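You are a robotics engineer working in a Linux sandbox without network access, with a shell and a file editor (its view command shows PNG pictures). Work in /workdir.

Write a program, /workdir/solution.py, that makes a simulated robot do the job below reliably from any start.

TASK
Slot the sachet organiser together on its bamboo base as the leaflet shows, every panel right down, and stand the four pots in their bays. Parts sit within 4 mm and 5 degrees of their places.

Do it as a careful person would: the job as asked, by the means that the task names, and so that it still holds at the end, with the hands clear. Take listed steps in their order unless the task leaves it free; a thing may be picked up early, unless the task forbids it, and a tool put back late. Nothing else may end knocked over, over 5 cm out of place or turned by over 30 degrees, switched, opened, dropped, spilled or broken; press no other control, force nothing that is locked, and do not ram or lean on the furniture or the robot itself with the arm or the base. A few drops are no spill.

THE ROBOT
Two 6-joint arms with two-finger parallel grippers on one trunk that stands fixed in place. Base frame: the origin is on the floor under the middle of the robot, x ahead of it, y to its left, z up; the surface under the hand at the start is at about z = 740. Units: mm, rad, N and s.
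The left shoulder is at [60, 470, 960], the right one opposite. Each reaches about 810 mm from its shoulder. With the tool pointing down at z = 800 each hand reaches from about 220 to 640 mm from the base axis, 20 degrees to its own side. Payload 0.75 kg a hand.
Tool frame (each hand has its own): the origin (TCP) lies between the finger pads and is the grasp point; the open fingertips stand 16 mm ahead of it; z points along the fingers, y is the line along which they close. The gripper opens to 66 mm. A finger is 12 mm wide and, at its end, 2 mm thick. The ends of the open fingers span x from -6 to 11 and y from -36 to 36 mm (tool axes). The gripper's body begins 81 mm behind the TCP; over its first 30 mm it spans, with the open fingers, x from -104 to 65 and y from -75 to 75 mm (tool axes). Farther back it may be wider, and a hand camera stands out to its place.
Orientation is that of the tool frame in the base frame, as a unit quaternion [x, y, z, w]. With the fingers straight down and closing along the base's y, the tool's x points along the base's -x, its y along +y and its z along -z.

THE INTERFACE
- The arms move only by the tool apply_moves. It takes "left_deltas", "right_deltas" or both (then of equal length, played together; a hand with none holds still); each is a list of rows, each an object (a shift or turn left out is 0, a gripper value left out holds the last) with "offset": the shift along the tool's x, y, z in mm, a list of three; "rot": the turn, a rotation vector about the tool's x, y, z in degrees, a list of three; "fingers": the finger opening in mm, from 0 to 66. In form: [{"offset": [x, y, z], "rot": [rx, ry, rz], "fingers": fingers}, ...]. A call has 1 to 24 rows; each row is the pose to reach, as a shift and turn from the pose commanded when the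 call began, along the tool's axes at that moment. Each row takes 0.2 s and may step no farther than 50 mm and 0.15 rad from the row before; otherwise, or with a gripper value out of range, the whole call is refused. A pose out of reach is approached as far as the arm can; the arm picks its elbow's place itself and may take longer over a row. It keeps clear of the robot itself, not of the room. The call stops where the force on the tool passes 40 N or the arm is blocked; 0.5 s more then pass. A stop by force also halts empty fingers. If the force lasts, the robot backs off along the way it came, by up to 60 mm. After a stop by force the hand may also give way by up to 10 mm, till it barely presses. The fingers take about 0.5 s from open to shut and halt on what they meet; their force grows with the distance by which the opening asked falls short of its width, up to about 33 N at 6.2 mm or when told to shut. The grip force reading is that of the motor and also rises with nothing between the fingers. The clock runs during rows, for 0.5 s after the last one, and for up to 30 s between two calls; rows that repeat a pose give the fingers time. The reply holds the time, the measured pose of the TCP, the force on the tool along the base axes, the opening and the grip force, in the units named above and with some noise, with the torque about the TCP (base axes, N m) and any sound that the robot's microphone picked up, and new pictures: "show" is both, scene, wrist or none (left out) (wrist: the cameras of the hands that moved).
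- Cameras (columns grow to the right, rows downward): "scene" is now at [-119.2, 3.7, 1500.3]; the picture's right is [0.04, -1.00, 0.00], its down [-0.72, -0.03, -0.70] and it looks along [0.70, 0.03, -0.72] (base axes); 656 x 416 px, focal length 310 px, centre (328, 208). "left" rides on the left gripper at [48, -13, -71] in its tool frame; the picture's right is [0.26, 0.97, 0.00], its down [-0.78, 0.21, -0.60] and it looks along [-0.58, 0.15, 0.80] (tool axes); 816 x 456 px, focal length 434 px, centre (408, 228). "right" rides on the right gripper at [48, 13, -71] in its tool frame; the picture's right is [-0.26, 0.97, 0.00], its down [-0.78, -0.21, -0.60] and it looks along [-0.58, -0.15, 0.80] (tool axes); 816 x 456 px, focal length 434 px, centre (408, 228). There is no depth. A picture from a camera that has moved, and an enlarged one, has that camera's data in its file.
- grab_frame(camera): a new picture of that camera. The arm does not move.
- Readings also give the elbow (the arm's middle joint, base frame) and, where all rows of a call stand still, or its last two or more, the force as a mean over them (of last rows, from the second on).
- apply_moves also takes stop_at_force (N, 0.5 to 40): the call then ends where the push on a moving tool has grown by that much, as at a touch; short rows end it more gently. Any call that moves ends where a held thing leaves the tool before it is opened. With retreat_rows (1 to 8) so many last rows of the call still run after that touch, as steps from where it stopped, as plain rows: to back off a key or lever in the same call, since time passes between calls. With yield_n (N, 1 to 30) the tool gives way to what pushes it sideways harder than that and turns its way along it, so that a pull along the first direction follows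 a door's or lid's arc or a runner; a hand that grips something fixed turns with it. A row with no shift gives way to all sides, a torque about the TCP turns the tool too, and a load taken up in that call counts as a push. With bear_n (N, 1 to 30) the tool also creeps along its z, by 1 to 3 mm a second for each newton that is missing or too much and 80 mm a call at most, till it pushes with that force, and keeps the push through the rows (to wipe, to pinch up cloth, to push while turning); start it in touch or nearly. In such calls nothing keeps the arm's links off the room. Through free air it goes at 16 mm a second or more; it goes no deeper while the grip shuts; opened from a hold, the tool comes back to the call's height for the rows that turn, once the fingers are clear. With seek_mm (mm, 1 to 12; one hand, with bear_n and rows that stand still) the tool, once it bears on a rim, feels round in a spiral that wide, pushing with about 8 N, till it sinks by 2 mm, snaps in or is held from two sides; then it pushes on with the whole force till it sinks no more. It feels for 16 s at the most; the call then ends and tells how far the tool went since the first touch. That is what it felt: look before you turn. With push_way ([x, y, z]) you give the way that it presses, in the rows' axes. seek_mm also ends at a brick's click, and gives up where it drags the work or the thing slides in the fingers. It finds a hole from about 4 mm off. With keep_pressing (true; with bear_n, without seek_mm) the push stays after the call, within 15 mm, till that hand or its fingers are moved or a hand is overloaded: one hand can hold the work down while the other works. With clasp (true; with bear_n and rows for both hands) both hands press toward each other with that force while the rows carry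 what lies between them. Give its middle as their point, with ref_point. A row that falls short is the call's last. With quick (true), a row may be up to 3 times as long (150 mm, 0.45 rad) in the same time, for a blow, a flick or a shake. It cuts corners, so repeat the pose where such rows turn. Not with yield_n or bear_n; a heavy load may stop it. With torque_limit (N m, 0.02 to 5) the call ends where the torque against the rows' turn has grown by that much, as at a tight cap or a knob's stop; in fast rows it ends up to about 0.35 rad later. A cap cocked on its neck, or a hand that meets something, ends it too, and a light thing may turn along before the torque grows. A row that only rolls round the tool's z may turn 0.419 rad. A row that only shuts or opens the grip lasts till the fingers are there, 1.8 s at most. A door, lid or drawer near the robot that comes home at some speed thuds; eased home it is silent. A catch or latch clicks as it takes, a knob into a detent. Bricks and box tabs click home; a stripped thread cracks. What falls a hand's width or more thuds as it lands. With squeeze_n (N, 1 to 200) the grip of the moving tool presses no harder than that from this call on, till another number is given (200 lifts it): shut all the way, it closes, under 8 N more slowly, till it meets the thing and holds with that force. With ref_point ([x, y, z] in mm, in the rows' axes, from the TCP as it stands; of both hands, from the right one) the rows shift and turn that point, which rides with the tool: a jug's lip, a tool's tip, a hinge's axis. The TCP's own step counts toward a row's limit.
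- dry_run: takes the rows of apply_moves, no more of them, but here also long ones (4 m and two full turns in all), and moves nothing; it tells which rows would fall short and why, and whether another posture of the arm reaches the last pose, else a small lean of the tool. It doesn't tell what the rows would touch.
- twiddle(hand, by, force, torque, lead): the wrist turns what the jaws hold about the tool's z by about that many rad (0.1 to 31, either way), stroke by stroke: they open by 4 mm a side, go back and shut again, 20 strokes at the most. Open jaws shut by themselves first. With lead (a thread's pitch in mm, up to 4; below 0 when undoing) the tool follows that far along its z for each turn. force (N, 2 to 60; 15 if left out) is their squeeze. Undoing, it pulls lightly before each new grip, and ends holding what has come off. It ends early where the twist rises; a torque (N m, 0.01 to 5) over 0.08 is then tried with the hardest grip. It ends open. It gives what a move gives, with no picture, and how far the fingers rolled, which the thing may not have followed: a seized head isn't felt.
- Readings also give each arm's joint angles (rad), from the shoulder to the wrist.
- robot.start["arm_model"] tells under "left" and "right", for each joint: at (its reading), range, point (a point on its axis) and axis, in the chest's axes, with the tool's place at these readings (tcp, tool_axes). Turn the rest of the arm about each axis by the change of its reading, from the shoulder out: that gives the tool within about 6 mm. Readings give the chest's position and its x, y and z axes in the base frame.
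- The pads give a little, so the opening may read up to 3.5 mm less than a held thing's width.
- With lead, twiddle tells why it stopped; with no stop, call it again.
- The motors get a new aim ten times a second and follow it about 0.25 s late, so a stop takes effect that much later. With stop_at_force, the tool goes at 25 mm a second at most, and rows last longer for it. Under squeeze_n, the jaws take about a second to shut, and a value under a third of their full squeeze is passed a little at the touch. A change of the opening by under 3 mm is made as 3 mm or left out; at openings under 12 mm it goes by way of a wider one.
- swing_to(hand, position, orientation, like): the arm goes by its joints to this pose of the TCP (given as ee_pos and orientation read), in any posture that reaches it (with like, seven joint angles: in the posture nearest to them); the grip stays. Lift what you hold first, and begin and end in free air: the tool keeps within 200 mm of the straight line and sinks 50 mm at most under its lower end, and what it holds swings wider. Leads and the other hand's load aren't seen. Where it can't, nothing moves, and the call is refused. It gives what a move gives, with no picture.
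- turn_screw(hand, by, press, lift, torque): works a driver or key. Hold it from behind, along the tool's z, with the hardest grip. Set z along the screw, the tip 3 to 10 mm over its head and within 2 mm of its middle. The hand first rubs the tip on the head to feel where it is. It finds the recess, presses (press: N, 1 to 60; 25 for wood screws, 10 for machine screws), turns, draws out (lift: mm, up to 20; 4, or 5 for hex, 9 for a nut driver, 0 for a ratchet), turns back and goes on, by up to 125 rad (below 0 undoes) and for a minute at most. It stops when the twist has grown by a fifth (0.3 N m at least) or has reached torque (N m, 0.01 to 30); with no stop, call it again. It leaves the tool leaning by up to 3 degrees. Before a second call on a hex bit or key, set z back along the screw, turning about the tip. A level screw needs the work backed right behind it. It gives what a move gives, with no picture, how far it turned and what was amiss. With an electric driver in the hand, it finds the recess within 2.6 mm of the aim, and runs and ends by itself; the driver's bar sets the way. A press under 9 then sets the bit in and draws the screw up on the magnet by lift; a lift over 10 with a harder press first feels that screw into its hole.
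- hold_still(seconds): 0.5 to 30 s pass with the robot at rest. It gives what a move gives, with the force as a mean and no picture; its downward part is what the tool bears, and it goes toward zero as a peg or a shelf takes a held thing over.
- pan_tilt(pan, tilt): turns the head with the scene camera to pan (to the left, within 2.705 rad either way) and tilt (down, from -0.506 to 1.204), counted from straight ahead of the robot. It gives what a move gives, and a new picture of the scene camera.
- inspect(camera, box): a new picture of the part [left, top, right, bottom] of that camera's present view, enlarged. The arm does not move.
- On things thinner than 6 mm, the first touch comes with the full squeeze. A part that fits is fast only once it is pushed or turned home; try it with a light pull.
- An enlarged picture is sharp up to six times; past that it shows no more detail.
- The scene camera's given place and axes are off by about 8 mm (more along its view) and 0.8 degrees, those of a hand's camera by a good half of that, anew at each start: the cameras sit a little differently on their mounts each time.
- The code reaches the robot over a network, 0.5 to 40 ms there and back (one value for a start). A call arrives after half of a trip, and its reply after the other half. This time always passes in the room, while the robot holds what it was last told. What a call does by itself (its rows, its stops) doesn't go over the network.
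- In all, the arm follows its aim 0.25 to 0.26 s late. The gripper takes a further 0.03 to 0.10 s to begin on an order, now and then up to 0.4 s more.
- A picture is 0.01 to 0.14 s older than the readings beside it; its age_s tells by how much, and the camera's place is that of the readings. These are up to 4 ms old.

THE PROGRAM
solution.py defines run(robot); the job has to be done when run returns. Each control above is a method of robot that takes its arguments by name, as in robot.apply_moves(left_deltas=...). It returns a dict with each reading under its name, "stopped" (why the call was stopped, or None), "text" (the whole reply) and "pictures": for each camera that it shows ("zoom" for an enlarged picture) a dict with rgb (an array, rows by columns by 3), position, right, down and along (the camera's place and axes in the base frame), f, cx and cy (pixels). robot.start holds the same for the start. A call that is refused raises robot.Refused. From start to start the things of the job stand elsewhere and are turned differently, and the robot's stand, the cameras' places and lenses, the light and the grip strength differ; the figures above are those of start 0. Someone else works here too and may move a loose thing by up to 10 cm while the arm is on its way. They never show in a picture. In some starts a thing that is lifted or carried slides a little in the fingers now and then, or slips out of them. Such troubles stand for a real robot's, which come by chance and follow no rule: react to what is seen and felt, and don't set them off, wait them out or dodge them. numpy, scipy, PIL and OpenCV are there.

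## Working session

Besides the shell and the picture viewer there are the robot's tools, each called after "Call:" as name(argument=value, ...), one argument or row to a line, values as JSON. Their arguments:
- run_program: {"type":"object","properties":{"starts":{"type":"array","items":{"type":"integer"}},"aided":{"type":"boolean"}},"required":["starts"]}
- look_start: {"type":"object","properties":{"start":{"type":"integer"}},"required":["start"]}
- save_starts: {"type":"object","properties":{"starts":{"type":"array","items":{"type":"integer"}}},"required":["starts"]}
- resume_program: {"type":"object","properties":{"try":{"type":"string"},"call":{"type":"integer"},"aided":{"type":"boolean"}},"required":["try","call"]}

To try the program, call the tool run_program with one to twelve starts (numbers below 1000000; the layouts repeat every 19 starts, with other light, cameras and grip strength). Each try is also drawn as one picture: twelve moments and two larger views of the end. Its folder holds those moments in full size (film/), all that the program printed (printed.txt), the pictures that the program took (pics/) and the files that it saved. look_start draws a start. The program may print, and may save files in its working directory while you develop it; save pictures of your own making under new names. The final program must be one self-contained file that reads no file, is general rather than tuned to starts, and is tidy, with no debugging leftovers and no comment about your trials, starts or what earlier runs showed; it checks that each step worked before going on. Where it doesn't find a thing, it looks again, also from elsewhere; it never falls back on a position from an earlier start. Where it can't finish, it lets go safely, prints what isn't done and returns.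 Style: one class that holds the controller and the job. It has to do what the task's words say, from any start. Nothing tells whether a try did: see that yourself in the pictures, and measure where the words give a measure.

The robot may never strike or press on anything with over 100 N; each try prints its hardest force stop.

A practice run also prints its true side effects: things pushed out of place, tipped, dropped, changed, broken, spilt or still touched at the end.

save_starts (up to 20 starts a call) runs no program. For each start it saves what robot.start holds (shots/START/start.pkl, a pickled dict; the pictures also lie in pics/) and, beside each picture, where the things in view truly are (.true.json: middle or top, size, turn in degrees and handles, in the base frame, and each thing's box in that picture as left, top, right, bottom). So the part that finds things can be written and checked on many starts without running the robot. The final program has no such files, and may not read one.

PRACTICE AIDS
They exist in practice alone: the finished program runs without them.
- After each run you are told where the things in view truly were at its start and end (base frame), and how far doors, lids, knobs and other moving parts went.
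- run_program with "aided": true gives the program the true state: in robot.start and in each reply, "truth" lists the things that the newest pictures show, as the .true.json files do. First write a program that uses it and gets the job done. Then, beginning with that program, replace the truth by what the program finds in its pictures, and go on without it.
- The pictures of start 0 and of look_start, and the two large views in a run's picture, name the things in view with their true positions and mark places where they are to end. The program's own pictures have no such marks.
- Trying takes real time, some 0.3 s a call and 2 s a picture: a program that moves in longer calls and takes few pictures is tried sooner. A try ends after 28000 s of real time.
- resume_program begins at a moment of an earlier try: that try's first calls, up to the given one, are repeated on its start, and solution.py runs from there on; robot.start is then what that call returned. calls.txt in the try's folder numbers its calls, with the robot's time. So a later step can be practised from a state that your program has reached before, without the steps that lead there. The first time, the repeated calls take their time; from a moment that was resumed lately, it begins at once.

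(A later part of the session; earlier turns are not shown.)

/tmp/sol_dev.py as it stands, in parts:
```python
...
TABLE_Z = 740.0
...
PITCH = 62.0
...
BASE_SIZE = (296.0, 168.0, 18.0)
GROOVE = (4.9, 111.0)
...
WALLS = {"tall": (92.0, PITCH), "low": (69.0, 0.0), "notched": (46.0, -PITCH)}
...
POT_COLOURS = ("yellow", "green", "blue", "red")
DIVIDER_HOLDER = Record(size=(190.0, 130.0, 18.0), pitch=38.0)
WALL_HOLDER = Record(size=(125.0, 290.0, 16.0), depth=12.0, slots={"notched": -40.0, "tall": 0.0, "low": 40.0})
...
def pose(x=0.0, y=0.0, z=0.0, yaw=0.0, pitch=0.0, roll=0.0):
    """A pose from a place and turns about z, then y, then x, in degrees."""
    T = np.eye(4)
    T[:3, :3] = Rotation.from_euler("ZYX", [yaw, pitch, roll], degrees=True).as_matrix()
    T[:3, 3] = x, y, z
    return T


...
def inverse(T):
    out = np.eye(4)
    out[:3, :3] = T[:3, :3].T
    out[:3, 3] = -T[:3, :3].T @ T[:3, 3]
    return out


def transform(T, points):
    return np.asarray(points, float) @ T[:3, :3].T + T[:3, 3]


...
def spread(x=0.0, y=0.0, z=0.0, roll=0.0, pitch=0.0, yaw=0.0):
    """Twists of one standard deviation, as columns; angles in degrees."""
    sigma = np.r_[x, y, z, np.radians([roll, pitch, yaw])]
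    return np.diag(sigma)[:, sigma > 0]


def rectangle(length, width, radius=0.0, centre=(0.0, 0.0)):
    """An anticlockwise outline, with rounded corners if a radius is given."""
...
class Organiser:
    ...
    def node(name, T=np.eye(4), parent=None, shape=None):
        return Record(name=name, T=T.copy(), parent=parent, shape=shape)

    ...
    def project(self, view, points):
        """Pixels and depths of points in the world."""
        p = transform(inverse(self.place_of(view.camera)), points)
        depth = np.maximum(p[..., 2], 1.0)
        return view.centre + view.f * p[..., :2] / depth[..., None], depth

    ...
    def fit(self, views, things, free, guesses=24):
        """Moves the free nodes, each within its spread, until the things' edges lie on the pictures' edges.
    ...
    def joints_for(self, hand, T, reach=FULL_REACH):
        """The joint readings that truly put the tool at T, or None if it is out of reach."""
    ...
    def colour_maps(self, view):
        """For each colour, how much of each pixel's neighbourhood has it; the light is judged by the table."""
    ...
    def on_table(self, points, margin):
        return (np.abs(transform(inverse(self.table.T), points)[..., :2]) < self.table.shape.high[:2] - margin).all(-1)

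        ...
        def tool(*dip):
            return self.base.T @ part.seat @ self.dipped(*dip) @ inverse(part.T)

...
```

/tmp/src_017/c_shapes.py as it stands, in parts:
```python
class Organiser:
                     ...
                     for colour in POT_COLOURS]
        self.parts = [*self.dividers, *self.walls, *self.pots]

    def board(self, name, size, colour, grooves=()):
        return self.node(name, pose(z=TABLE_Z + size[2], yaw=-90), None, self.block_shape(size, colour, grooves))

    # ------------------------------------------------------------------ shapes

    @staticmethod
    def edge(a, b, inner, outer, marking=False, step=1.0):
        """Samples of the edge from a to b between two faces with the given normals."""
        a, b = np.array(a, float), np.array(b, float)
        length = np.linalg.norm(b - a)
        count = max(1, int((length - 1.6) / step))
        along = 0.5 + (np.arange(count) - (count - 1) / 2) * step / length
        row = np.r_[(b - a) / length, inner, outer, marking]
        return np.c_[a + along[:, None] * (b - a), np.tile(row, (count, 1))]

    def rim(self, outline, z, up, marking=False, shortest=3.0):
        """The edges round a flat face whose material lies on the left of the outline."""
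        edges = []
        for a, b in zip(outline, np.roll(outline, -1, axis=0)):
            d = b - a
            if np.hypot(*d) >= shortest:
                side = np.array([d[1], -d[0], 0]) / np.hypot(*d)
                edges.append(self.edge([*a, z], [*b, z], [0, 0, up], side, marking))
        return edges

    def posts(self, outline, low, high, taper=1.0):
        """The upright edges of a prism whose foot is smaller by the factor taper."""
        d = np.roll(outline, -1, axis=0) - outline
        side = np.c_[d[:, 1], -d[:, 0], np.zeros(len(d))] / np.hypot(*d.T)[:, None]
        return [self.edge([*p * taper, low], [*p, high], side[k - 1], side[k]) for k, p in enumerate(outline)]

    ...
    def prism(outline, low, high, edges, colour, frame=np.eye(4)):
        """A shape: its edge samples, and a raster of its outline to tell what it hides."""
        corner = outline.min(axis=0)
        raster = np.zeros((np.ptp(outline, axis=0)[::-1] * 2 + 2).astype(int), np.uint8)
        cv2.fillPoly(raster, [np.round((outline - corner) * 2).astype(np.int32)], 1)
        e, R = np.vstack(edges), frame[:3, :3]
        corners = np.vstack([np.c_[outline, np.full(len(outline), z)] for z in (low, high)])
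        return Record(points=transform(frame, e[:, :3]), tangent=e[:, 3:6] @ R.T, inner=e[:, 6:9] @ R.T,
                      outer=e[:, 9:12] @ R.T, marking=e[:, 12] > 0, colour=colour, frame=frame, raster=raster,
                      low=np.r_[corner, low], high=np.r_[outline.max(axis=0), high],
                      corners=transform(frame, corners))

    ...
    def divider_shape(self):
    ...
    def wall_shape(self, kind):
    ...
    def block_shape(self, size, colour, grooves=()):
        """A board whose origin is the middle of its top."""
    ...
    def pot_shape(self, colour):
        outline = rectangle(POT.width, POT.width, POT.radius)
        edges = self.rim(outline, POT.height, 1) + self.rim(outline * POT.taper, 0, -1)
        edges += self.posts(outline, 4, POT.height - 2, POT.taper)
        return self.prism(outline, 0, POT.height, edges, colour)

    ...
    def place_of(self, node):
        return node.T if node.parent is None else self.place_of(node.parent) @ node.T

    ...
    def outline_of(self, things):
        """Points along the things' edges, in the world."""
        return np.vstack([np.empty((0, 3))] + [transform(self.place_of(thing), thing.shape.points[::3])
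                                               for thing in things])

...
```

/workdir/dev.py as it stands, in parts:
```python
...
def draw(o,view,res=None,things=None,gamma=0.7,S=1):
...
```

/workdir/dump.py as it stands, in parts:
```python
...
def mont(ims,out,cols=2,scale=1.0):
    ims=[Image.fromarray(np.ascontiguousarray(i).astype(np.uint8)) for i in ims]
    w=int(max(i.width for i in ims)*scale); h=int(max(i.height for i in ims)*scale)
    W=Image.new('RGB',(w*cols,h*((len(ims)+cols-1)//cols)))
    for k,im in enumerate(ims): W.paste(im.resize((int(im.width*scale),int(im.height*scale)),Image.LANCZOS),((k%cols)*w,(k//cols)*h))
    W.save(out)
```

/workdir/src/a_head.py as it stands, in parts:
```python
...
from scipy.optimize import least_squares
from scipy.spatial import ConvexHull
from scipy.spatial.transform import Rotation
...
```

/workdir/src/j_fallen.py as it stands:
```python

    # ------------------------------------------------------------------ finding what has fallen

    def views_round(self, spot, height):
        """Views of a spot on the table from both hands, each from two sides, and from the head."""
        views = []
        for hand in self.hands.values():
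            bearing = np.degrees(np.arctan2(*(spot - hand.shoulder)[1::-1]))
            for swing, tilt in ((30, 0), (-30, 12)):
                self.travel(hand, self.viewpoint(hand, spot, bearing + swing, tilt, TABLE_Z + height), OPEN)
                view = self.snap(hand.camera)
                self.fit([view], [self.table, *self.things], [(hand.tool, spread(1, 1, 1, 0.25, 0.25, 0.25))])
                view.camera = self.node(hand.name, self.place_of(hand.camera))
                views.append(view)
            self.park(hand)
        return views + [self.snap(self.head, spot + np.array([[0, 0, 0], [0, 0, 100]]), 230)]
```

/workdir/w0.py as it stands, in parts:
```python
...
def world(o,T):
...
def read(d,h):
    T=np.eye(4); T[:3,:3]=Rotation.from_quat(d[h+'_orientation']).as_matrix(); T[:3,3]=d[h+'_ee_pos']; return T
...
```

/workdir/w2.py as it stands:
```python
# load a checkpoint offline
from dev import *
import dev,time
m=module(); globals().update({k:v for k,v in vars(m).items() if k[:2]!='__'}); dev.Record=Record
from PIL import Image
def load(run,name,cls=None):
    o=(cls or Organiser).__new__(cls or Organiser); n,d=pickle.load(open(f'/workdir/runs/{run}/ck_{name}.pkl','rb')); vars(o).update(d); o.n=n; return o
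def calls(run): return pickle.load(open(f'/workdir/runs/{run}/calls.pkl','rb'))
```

View /workdir/pics/m1.png

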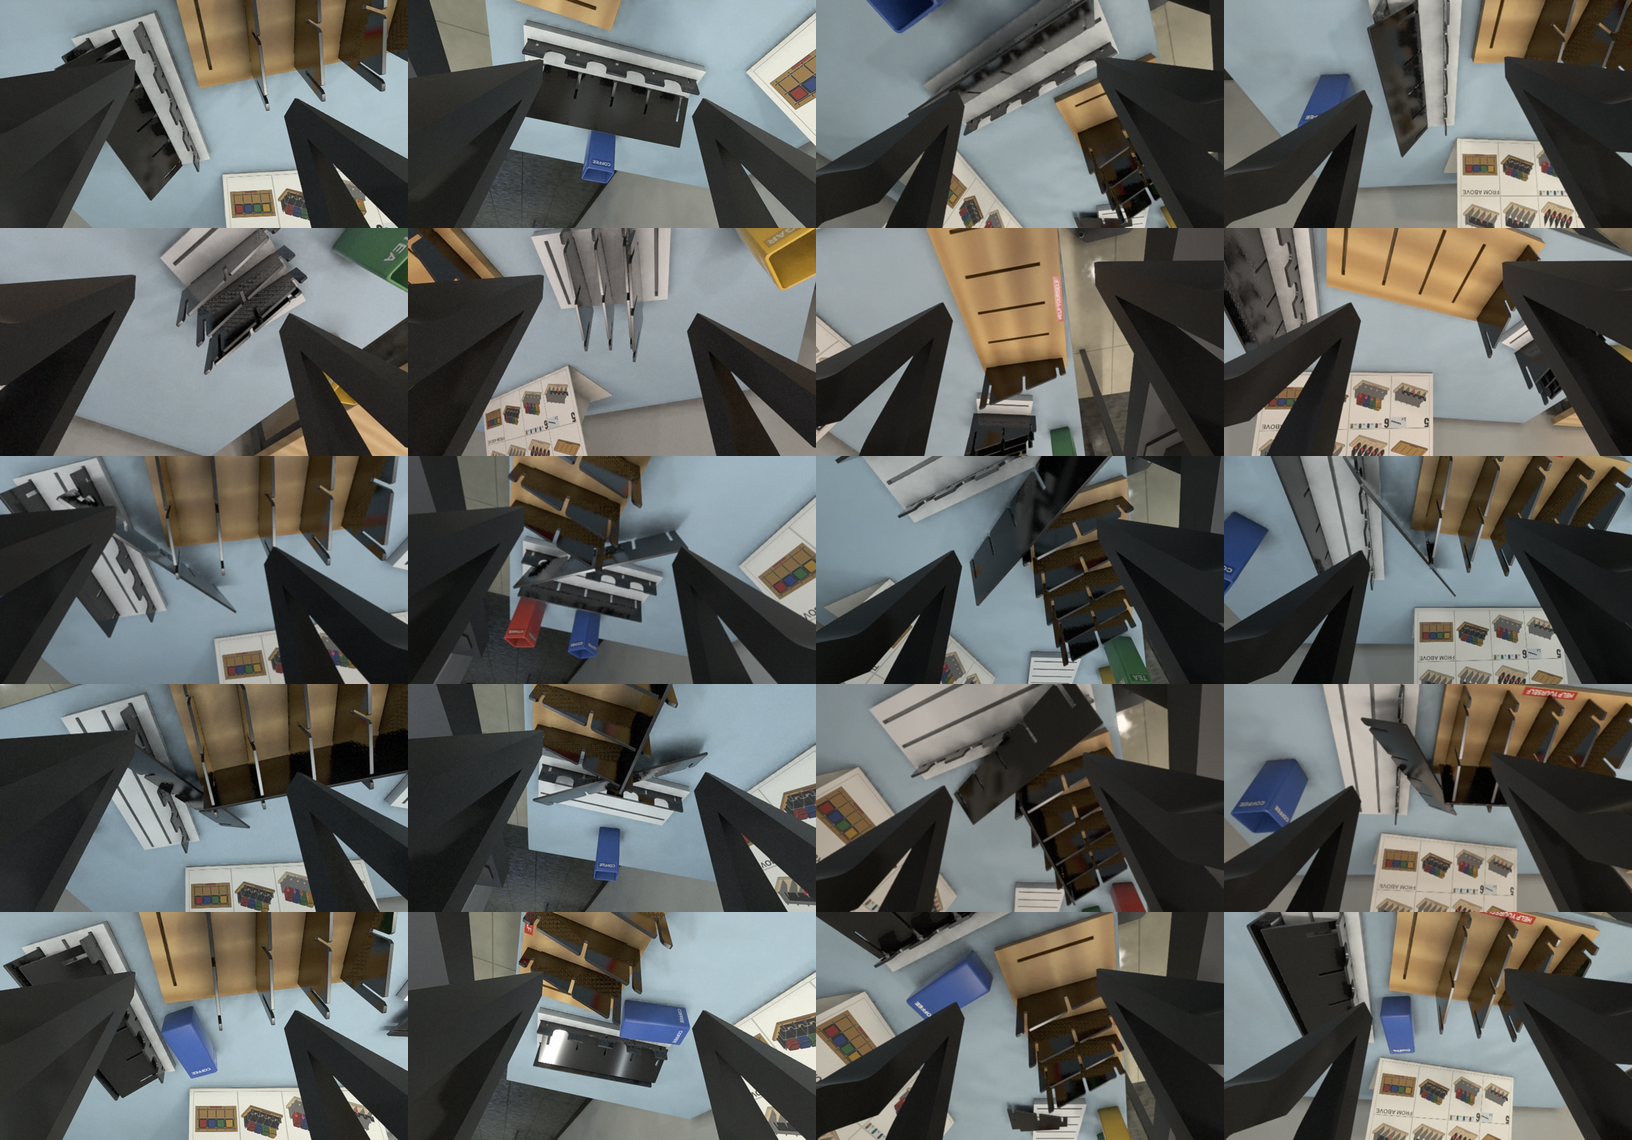

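```bash
cd /workdir; python3 - <<'E'
def sub(f,a,b):
    s=open(f).read(); assert s.count(a)==1,(f,a,s.count(a)); open(f,'w').write(s.replace(a,b))
C='src/c_shapes.py'
sub(C,'''    @staticmethod
    def prism(outline, low, high, edges, colour, frame=np.eye(4)):
        """A shape: its edge samples, and a raster of its outline to tell what it hides."""
        corner = outline.min(axis=0)
        raster = np.zeros((np.ptp(outline, axis=0)[::-1] * 2 + 2).astype(int), np.uint8)
        cv2.fillPoly(raster, [np.round((outline - corner) * 2).astype(np.int32)], 1)
        e, R = np.vstack(edges), frame[:3, :3]
''','''    @staticmethod
    def skin(outline, raster, low, high):
        """Points 4 mm apart on all faces of a prism, each with its normal."""
        flat = np.argwhere(raster[4::8, 4::8])[:, ::-1] * 4 + 2 + outline.min(axis=0)
        faces = [np.c_[flat, np.tile([z, 0, 0, up], (len(flat), 1))] for z, up in ((low, -1), (high, 1))]
        for a, d in zip(outline, np.roll(outline, -1, axis=0) - outline):
            length = np.hypot(*d)
            faces.append(np.reshape([[*a + d * s / length, z, d[1] / length, -d[0] / length, 0]
                                     for s in np.arange(2, length, 4) for z in np.arange(low + 2, high, 4)], (-1, 6)))
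        return np.vstack(faces)

    def prism(self, outline, low, high, edges, colour, frame=np.eye(4)):
        """A shape: samples of its edges and faces, and a raster of its outline to tell what it hides."""
        corner = outline.min(axis=0)
        raster = np.zeros((np.ptp(outline, axis=0)[::-1] * 2 + 2).astype(int), np.uint8)
        cv2.fillPoly(raster, [np.round((outline - corner) * 2).astype(np.int32)], 1)
        e, skin, R = np.vstack(edges), self.skin(outline, raster, low, high), frame[:3, :3]
''')
sub(C,'''corners=transform(frame, corners))''','''corners=transform(frame, corners), skin=skin[:, :3] @ R.T, normals=skin[:, 3:] @ R.T)''')
sub(C,'''    @staticmethod
    def rides_on''','''    def surface_of(self, things):
        """Points on the things' edges and faces, in the world."""
        return np.vstack([self.outline_of(things)] + [transform(self.place_of(thing), thing.shape.skin)
                                                      for thing in things])

    @staticmethod
    def rides_on''')
open('src/j_fallen.py','a').write('''
    def covered(self, view, things):
        """The pixels that the things cover."""
        mask = np.zeros(view.size[::-1], np.uint8)
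        for thing in things:
            pixel = self.project(view, transform(self.place_of(thing), thing.shape.corners))[0]
            cv2.fillConvexPoly(mask, cv2.convexHull(np.clip(pixel, -3e4, 3e4).astype(np.int32)), 1)
        return cv2.dilate(mask, np.ones((3, 3))) > 0

    def evidence(self, view, part):
        """For each pixel, how far it speaks for or against the part, and the depth at which known things hide it."""
        pixel, distance = self.project(view, self.surface_of(self.things))
        inside = ((pixel >= 0) & (pixel < view.size)).all(axis=1) & (distance > 1)
        depth = np.full(view.size[::-1], 1e4, np.float32)
        np.minimum.at(depth, tuple(pixel[inside].astype(int).T[::-1]), distance[inside] + 8)
        depth = np.minimum(cv2.erode(depth, np.ones((7, 7))), view.robot_depth)
        if part in self.pots:
            votes = 2 * self.colour_maps(view)[part.shape.colour] - 1
        else:
            camera = self.place_of(view.camera)
            rays = np.dstack([(np.dstack(np.indices(view.size)).swapaxes(0, 1) - view.centre) / view.f,
                              np.ones_like(depth)]) @ camera[:3, :3].T
            floor = camera[:3, 3] + rays * (TABLE_Z - camera[2, 3]) / np.minimum(rays[..., 2:], -1e-6)
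            table, light = self.on_table(floor, 3), view.rgb.max(axis=2)
            votes = np.clip((0.58 - light / np.median(light[table & (depth > 9e3)])) / 0.15, -1, 1)
            dark = self.covered(view, [thing for thing in self.things if thing.shape.colour != "bamboo"
                                       and thing.shape.colour != "grey"])
            votes = np.where(table & ~dark, votes, np.minimum(votes, 0))
        return np.dstack([cv2.GaussianBlur(votes.astype(np.float32), (0, 0), 1.2), depth])

    def support_for(self, part, samples, poses, views):
        """For each pose, how much of the part's silhouettes the views bear out."""
        points, normals = part.shape.skin[samples].T, part.shape.normals[samples].T
        lowest = (poses[:, 2, :3] @ part.shape.corners.T).min(axis=1) + poses[:, 2, 3]
        score = -np.maximum(TABLE_Z - 2 - lowest, 0) / 100
        for view in views:
            eye = self.place_of(view.camera)
            T = (inverse(eye) @ poses).astype(np.float32)
            p, n = T[:, :3, :3] @ points.astype(np.float32) + T[:, :3, 3:], T[:, :3, :3] @ normals.astype(np.float32)
            depth = np.maximum(p[:, 2], 50)
            facing = np.maximum(-(p * n).sum(axis=1), 0) / np.linalg.norm(p, axis=1)
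            columns, rows = (p[:, k] / depth * view.f + np.float32(view.centre[k] - 0.5) for k in (0, 1))
            seen = cv2.remap(view.evidence, columns, rows, cv2.INTER_NEAREST)
            nearness = (np.linalg.norm(eye[:3, 3] - part.T[:3, 3]) / depth) ** 2
            score += (seen[..., 0] * (depth < seen[..., 1]) * facing * nearness).mean(axis=1)
        return score

    def guess_poses(self, part, views, scatter):
        """Breeds the poses that best match the views, from random falls round the part's last place."""
        middle, count = part.shape.skin.mean(axis=0), 6000
        turns = self.random.normal(size=(count, 3)) * np.radians([25, 12, 70])
        turns[::3] *= 5
        poses = np.tile(np.eye(4), (count, 1, 1))
        poses[:, :3, :3] = part.T[:3, :3] @ Rotation.from_euler("ZYX", turns).as_matrix()
        poses[:, :2, 3] = transform(part.T, middle)[:2] + self.random.normal(size=(count, 2)) * scatter
        poses[:, :3, 3] -= poses[:, :3, :3] @ middle
        poses[:, 2, 3] = TABLE_Z + self.random.exponential(18, count) - (poses[:, 2, :3] @ part.shape.corners.T).min(1)
        for keep, rounds, size, detail in ((600, 12, 1, 80), (150, 40, 0.6, 150), (40, 100, 0.3, 300)):
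            samples = self.random.choice(len(part.shape.skin), detail, replace=False)
            scores = self.support_for(part, samples, poses, views)
            best = np.argsort(-scores)[:keep]
            poses, scores = poses[best], scores[best]
            for _ in range(rounds):
                steps = self.random.normal(size=(keep, 6)) * size * self.random.random((keep, 6)) ** 2
                moves = np.tile(np.eye(4), (keep, 1, 1))
                moves[:, :3, :3] = Rotation.from_rotvec(steps[:, 3:] * [0.7, 0.4, 0.4]).as_matrix()
                moves[:, :3, 3] = middle + 30 * steps[:, :3] - moves[:, :3, :3] @ middle
                trials = self.support_for(part, samples, poses @ moves, views)
                poses = np.where((trials > scores)[:, None, None], poses @ moves, poses)
                scores = np.maximum(trials, scores)
        best = np.argsort(-scores)
        return poses[best], scores[best]
''')
E
cat >> w2.py <<'E'
def reshape(o):
    grooves=[rectangle(*GROOVE,0,(k*PITCH,0)) for k in range(-2,3)]
    o.base.shape=o.block_shape(BASE_SIZE,'bamboo',grooves); o.divider_holder.shape=o.block_shape(DIVIDER_HOLDER.size,'grey'); o.wall_holder.shape=o.block_shape(WALL_HOLDER.size,'grey')
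    for d in o.dividers: d.shape=o.divider_shape()
    for d,k in zip(o.walls,WALLS): d.shape=o.wall_shape(k)
    for d,k in zip(o.pots,POT_COLOURS): d.shape=o.pot_shape(k)
    return o
E
cat > t34.py <<'E'
from w2 import *
ims=[]
for a in sys.argv[1:]:
    r,d=a.split('-'); o=reshape(load('018_start'+r,'drop'+d)); p=o.fallen; t=time.time()
    for v in o.views: v.evidence=o.evidence(v,p)
    P,S=o.guess_poses(p,o.views,50); mid=(p.shape.corners.min(0)+p.shape.corners.max(0))/2
    print(a,p.name,'%.1fs'%(time.time()-t),S[[0,1,3,10,39]],transform(P[0],mid).round(),'tilt %.0f'%np.degrees(np.arccos(P[0][2,2])))
    for v in o.views:
        e=v.evidence[...,0]*(v.robot_depth>1e8); im=np.dstack([np.clip(-e,0,1)*120+v.rgb[...,0]*.5,np.clip(e,0,1)*200+v.rgb[...,1]*.5,v.rgb[...,2]*.5]).clip(0,255).astype(np.uint8)
        for q in o.project(v,transform(P[0],p.shape.points[::3]))[0].astype(int): cv2.circle(im,tuple(map(int,q)),1,(255,255,255),-1)
        ims.append(cv2.resize(im,(816,456)))
mont(ims,'pics/m1.png',5,0.4)
E
python3 t34.py 30-1 33-2 36-2 37-1 43-1 33-3
```

```text
30-1 divider 0.8s [1.4  1.4  1.39 1.37 1.14] [376. 141. 759.] tilt 89
33-2 tall wall 0.8s [0.47 0.46 0.46 0.43 0.36] [ 433. -132.  794.] tilt 37
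36-2 divider 0.7s [0.38 0.37 0.37 0.35 0.27] [456. 382. 801.] tilt 9
37-1 tall wall 0.7s [0.24 0.24 0.23 0.23 0.16] [385. -71. 797.] tilt 157
43-1 low wall 0.8s [0.48 0.48 0.46 0.46 0.4 ] [399. -62. 781.] tilt 97
33-3 blue pot 1.3s [0.55 0.53 0.53 0.52 0.42] [491.  16. 774.] tilt 91
```

View /workdir/pics/m1.png

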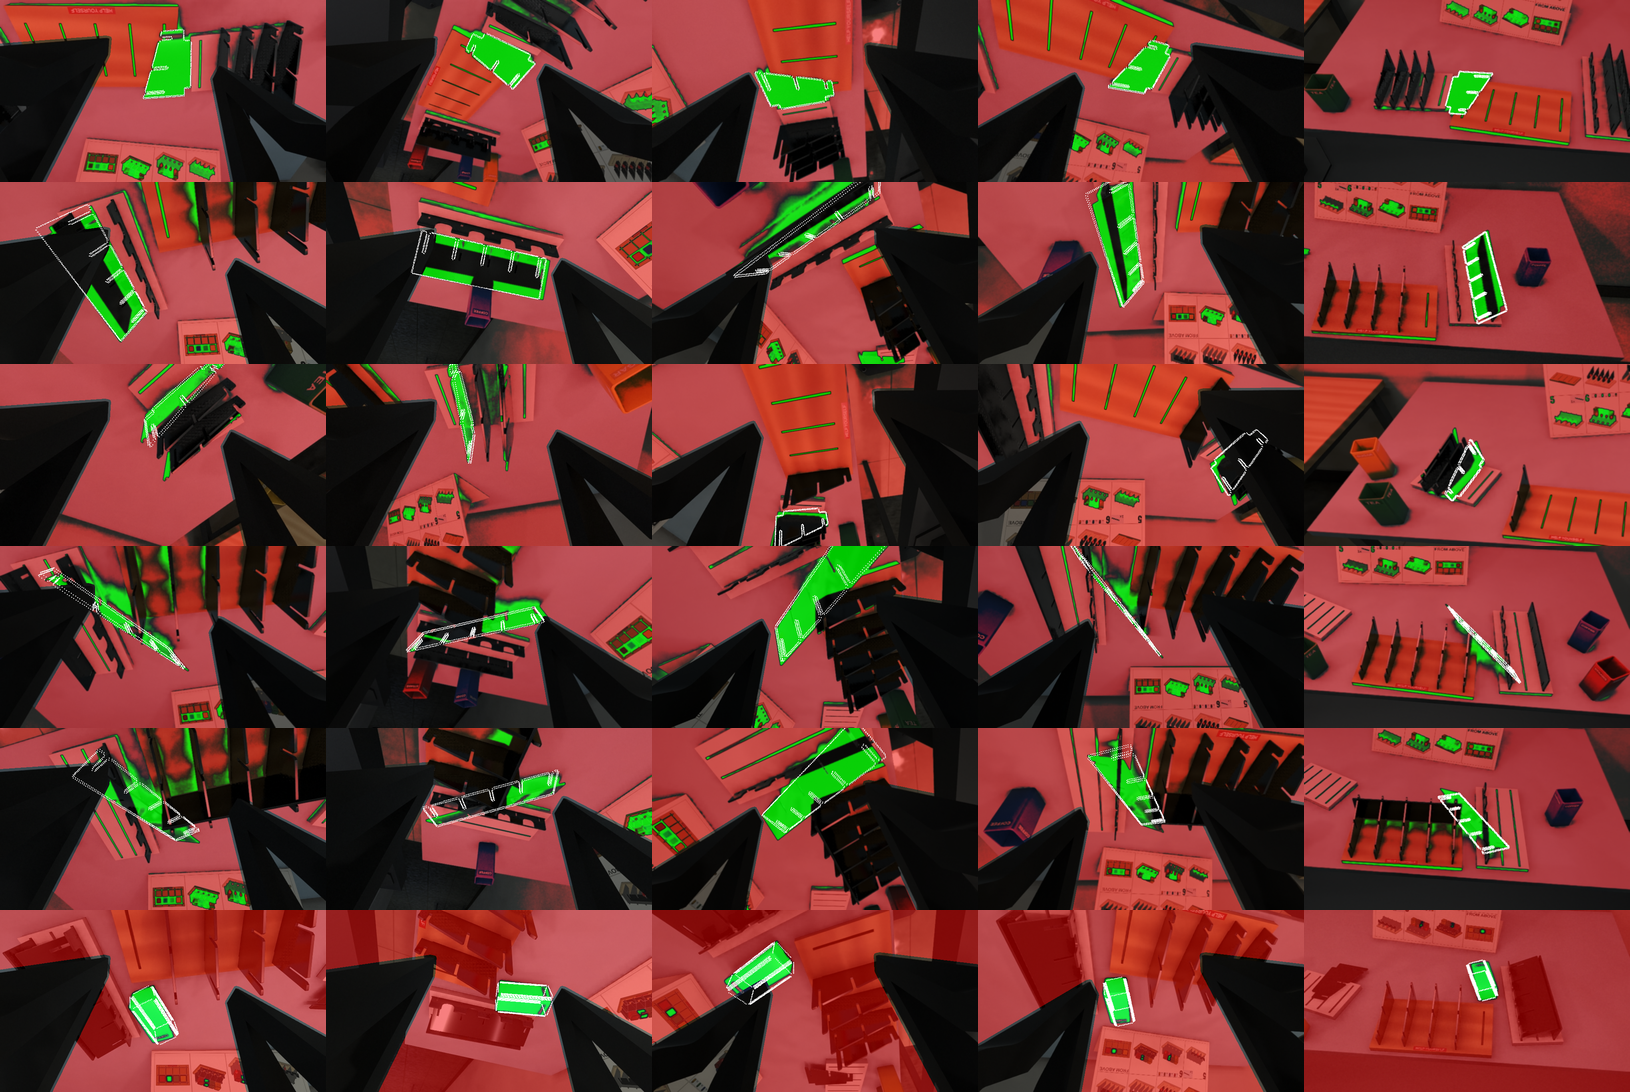

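```bash
cd /workdir; python3 - <<'E'
def sub(f,a,b):
    s=open(f).read(); assert s.count(a)==1,(f,a,s.count(a)); open(f,'w').write(s.replace(a,b))
J='src/j_fallen.py'
sub(J,'''        best = np.argsort(-scores)
        return poses[best], scores[best]
''','''        return poses[np.argsort(-scores)]

    @staticmethod
    def spread_about(part, point, *sigmas):
        """A spread about a point of a part, as twists in the part's own frame."""
        return np.array([np.r_[twist[:3] + np.cross(point, twist[3:]), twist[3:]] for twist in spread(*sigmas).T]).T

    def best_pose(self, part, views, guesses):
        """Fits the part's edges from each guess that is unlike those before; keeps the best and returns its fit."""
        middle, tried, fits = part.shape.skin.mean(axis=0), [], []
        turned = pose(*middle, roll=180) @ pose(*-middle)
        samples = self.random.choice(len(part.shape.skin), 600, replace=False)
        for guess in guesses:
            corners = transform(guess, part.shape.corners)
            if len(tried) < 8 and all(KDTree(other).query(corners)[0].max() > 10 for other in tried):
                tried.append(corners)
                for part.T in [guess, guess @ turned][:1 + (part in self.walls)]:
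                    for size in (4, 1.5):
                        result = self.fit(views, [part], [(part, self.spread_about(part, middle, *[size] * 3, 1.5 * size, *[size / 2] * 2))], 40)
                    fits.append((result.score, self.support_for(part, samples, part.T[None], views)[0], part.T, result))
        return fits
''')
sub('src/a_head.py','import ConvexHull','import ConvexHull, KDTree')
E
cat > t35.py <<'E'
from w2 import *
import glob,re
ims=[]; prev={}
sel=sys.argv[1:] or [f[14:16]+'-'+f[-5] for f in sorted(glob.glob('runs/018_*/ck_drop*.pkl'))]
for a in sel:
    r,d=a.split('-'); o=reshape(load('018_start'+r,'drop'+d)); p=o.fallen; t=time.time()
    if a=='40-4': continue
    for nm,T,sh in prev.get(r,[]): o.things.append(o.node(nm,T,None,sh))
    roots=[t for t in o.things if t.parent is None and t.shape.colour in('grey','bamboo')]
    o.fit(o.views,[o.table]+o.things,[(x,spread(4,4,yaw=2)) for x in roots]+[(v.camera,spread(.7,.7,.7,.15,.15,.15)) for v in o.views[:4]],60)
    for v in o.views: v.evidence=o.evidence(v,p)
    T0=p.T; P=o.guess_poses(p,o.views,50); F=o.best_pose(p,o.views,P); mid=(p.shape.corners.min(0)+p.shape.corners.max(0))/2
    F.sort(key=lambda f:-f[0])
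    tr=[t for t in o.truth if p.name.split()[0]+' ' in t['name']+' ' and 'holder' not in t['name'] and not t['name'].startswith('yellow') or t['name'].startswith(p.name.split()[0])]
    def err(T):
        c=transform(T,mid); t=min(tr,key=lambda t:np.linalg.norm(c-t['centre'])); return '%.0f/%.0f'%(np.linalg.norm(c-t['centre']),np.degrees(np.arccos(T[2,2]))-(t.get('tilt') or 0))
    print(a,p.name[:7],'%.0fs'%(time.time()-t),*['[%.0f %.2f %.2f e%s]'%(s,u,res.seen[p].share,err(T)) for s,u,T,res in F[:5]])
    p.T=F[0][2]; prev.setdefault(r,[]).append((p.name,p.T,p.shape))
    if len(sel)<8:
        for v in o.views: ims.append(cv2.resize(draw(o,v,F[0][3]),(816,456)))
if ims: mont(ims,'pics/m1.png',5,0.4)
E
python3 t35.py
```

```text
30-1 divider 4s [331 1.75 0.84 e5/-0] [331 1.74 0.84 e5/-0] [331 1.75 0.84 e5/-0] [160 1.68 0.41 e35/1] [159 1.67 0.41 e35/1]
30-2 divider 3s [282 0.20 0.73 e4/-0] [282 0.20 0.73 e4/-0] [282 0.20 0.73 e4/-0] [282 0.20 0.73 e4/-0] [282 0.20 0.73 e4/-0]
30-3 tall wa 6s [289 1.34 0.79 e4/-0] [289 1.34 0.79 e4/-0] [289 1.34 0.79 e4/-0] [289 1.34 0.79 e4/-0] [289 1.34 0.79 e4/-0]
30-4 low wal 6s [276 1.08 0.72 e4/0] [275 1.08 0.72 e4/0] [275 1.08 0.72 e4/0] [275 1.08 0.72 e4/0] [275 1.08 0.72 e4/0]
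30-5 green p 4s [231 0.91 0.85 e5/-1] [230 0.91 0.85 e5/-0] [224 0.88 0.83 e5/-0] [214 0.73 0.78 e5/2] [147 0.79 0.51 e18/-3]
33-1 divider 3s [338 1.64 0.89 e6/-1] [338 1.64 0.89 e6/-1] [338 1.64 0.89 e6/-1] [338 1.64 0.89 e6/-1] [338 1.64 0.89 e6/-1]
33-2 tall wa 6s [318 0.87 0.85 e4/-1] [318 0.87 0.85 e4/-1] [318 0.87 0.85 e4/-1] [318 0.87 0.85 e4/-1] [318 0.87 0.85 e4/-1]
33-3 blue po 4s [347 0.96 0.79 e5/2] [346 0.96 0.78 e5/2] [346 0.96 0.78 e5/2] [345 0.96 0.78 e5/2] [345 0.96 0.78 e5/2]
33-4 red pot 3s [349 0.89 0.93 e6/1] [347 0.89 0.91 e6/1] [343 0.87 0.87 e6/1] [342 0.87 0.89 e6/1] [341 0.89 0.89 e6/1]
36-1 divider 3s [314 0.51 0.88 e11/0] [314 0.51 0.88 e11/0] [314 0.51 0.88 e11/0] [314 0.51 0.88 e11/0] [149 0.28 0.37 e29/160]
36-2 divider 3s [174 0.00 0.59 e8/-3] [159 0.00 0.55 e8/-3] [145 0.01 0.45 e8/-8] [145 0.02 0.43 e8/-0] [122 0.01 0.34 e12/-3]
36-3 tall wa 6s [305 1.02 0.74 e10/-1] [304 1.02 0.73 e10/-1] [238 0.79 0.55 e10/69] [237 0.79 0.55 e10/69] [221 1.00 0.51 e11/2]
36-4 low wal 4s [317 0.37 0.77 e18/36] [317 0.37 0.77 e18/36] [317 0.37 0.77 e18/36] [316 0.37 0.77 e18/36] [313 0.45 0.82 e9/1]
36-5 blue po 3s [273 0.96 0.97 e8/-0] [141 0.85 0.57 e22/10] [108 0.80 0.35 e21/5] [90 0.76 0.34 e39/-18] [88 0.59 0.34 e40/21]
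36-6 red pot 4s [338 0.71 0.79 e9/179] [337 0.71 0.79 e9/179] [336 0.72 0.79 e9/179] [335 0.72 0.80 e9/179] [335 0.69 0.80 e9/179]
37-1 tall wa 6s [299 0.50 0.74 e4/0] [299 0.50 0.74 e4/0] [299 0.50 0.74 e4/0] [299 0.50 0.74 e4/0] [299 0.50 0.74 e4/0]
37-2 low wal 5s [109 0.37 0.26 e32/53] [102 0.30 0.29 e22/69] [99 0.33 0.27 e31/60] [99 0.35 0.20 e39/51] [96 0.27 0.26 e21/72]
37-3 blue po 4s [380 1.25 0.83 e4/1] [367 1.26 0.83 e4/0] [363 1.25 0.83 e4/0] [363 1.25 0.83 e4/0] [348 0.79 0.77 e4/178]
37-4 red pot 3s [418 1.32 0.93 e6/0] [418 1.32 0.93 e6/0] [351 0.92 0.76 e6/179] [350 0.92 0.76 e6/179] [349 0.92 0.77 e6/179]
40-1 low wal 6s [314 1.26 0.77 e13/-0] [312 1.18 0.78 e13/-0] [312 1.18 0.78 e13/-0] [312 1.18 0.78 e13/-0] [312 1.18 0.78 e13/-0]
40-2 notched 4s [344 1.06 0.89 e13/-5] [344 1.06 0.89 e13/-5] [343 1.06 0.89 e13/-5] [343 1.06 0.89 e13/-5] [342 1.09 0.89 e13/-5]
40-3 blue po 3s [369 1.13 0.84 e13/1] [368 1.13 0.85 e13/1] [367 1.13 0.84 e13/1] [367 1.13 0.84 e13/1] [367 1.16 0.82 e13/1]
43-1 low wal 6s [244 0.69 0.59 e6/67] [150 0.84 0.42 e11/13] [150 0.85 0.42 e11/13] [149 0.85 0.42 e11/13] [149 0.85 0.42 e11/13]
43-2 notched 5s [155 0.62 0.38 e69/89] [120 0.81 0.32 e59/92] [119 0.80 0.31 e59/91] [105 0.82 0.29 e68/97] [101 0.76 0.29 e55/97]
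43-3 blue po 3s [389 1.27 0.90 e4/1] [387 1.27 0.90 e4/1] [386 1.26 0.89 e4/1] [386 1.26 0.89 e4/1] [385 1.28 0.90 e4/1]
43-4 red pot 3s [291 1.08 0.82 e7/-1] [285 0.99 0.81 e6/3] [278 1.05 0.82 e6/1] [277 1.04 0.82 e6/2] [211 1.07 0.76 e6/-4]
```

```bash
cd /workdir; cat > t36.py <<'E'
from w2 import *
ims=[]
for a in ('30-5','33-3','33-4','36-5','37-3','43-4'):
    r,d=a.split('-'); o=reshape(load('018_start'+r,'drop'+d)); p=o.fallen
    for v in o.views: v.evidence=o.evidence(v,p)
    F=o.best_pose(p,o.views,o.guess_poses(p,o.views,50)); p.T=max(F,key=lambda f:f[0])[2]
    for q in [p]+[x for x in o.pots if x in o.things and x.name[0]=='y'][:a=='43-4']:
      best=[]
      for v in o.views:
        for yaw in range(0,360,90):
            T=q.T@pose(yaw=yaw); eye=transform(inverse(T),o.place_of(v.camera)[:3,3])-[27,0,59]; c=eye[0]/np.linalg.norm(eye)
            g=np.stack(np.meshgrid(np.arange(-30,30,.5),np.arange(122,-4,-.5)),-1); P=np.dstack([np.full(g.shape[:2],27.2),g])
            px,dep=o.project(v,transform(T,P))
            if c>.3 and (px>0).all() and (px<v.size).all(): best.append((c*v.f/dep.mean(),cv2.remap(v.rgb,(px-.5).astype(np.float32),None,1).astype(np.uint8)))
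      ims+=[b[1] for b in sorted(best,key=lambda b:-b[0])[:2]]
mont(ims,'pics/m1.png',14,1.0)
E
python3 t36.py
```

```text
(no output)
```

View /workdir/pics/m1.png

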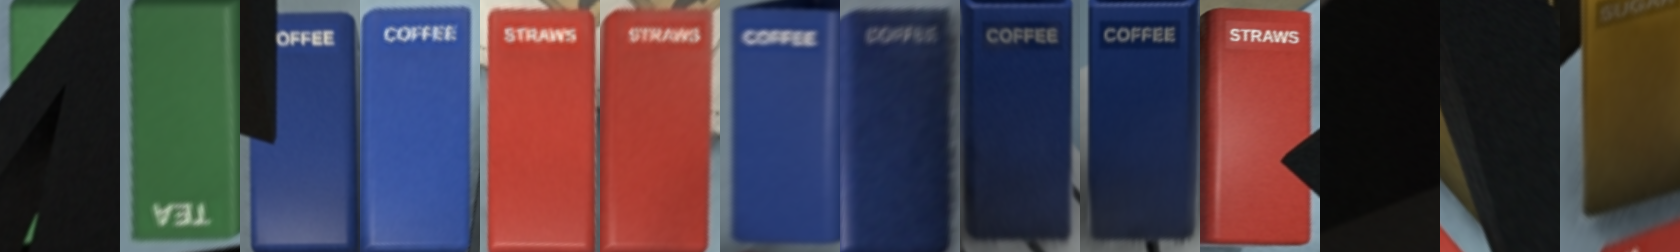

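```bash
cd /workdir; grep -h "peck" runs/01[678]_*/log.txt | awk '{print $7}' | sort -n | uniq -c | awk '{printf "%s:%s ",$2,$1}'; echo; grep -h -B1 "grip .* base" runs/01[678]_*/log.txt | grep peck | head -30 | awk '{printf "%s/%s ",$5,$7}'; echo; python3 - <<'E'
import sys; sys.path.insert(0,'/workdir')
from w2 import *
o=load('017_start15','p7'); h=o.left; print(h.limits.T); t=time.time()
for k in range(1000): o.joints_for(h,h.tool.T)
print(time.time()-t,'ms per IK')
C=calls('017_start15'); 
for n,k,kw,r in C:
    if k=='apply_moves' and 'right_deltas' in kw and r['right_finger_gap']<5 and 276<n<300: print(n,r['right_contact_force'],end=';')
E
```

```text
-10.7:1 -10.3:1 -9.6:1 -9.5:2 -9.4:1 -9.3:1 -9.1:5 -9.0:1 -8.8:1 -8.7:1 -8.6:3 -8.4:1 -8.3:1 -8.2:6 -8.1:3 -8.0:1 -7.9:10 -7.8:8 -7.7:3 -7.6:1 -7.5:6 -7.4:2 -7.3:3 -7.2:5 -7.1:3 -7.0:5 -6.9:3 -6.8:4 -6.7:5 -6.6:7 -6.5:1 -6.4:3 -6.3:1 -6.2:2 -5.9:1 -5.8:1 -5.6:3 -5.5:3 -5.4:2 -5.3:2 -5.2:2 -5.0:4 -4.8:1 -4.6:2 -4.4:1 -4.3:1 -4.2:1 -4.1:1 -4.0:1 -3.9:1 0.2:1 0.3:2 0.6:6 0.7:3 0.9:1 1.1:1 
0.2/-5.0 -0.0/-4.4 0.1/-4.6 -0.4/-4.0 0.3/-4.8 0.2/-5.4 0.2/-5.6 -0.9/-4.1 -0.1/-5.0 0.4/-5.5 0.2/-5.4 0.1/-5.9 0.1/-5.0 -0.3/-5.0 -0.8/-4.6 0.1/-5.5 0.3/-5.3 -0.9/-4.2 0.3/-5.2 0.3/-5.2 0.3/-5.3 0.3/-5.6 -0.2/-4.3 0.0/-5.8 
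[[-3.05 -1.82  0.03 -3.05 -1.83 -3.05]
 [ 3.05  1.22  3.11  3.05  2.2   3.05]]
0.16281986236572266 ms per IK
283 [0.4, 0.1, 0.2];284 [-0.6, -0.9, -5.8];285 [-10.4, -8.9, -2.7];286 [-9.9, -9.9, -1.3];290 [1.6, 2.3, 2.0];291 [0.5, 0.5, -5.1];292 [1.8, 2.1, 0.9];296 [1.0, 1.8, 1.4];297 [0.9, 0.9, 1.5];
```

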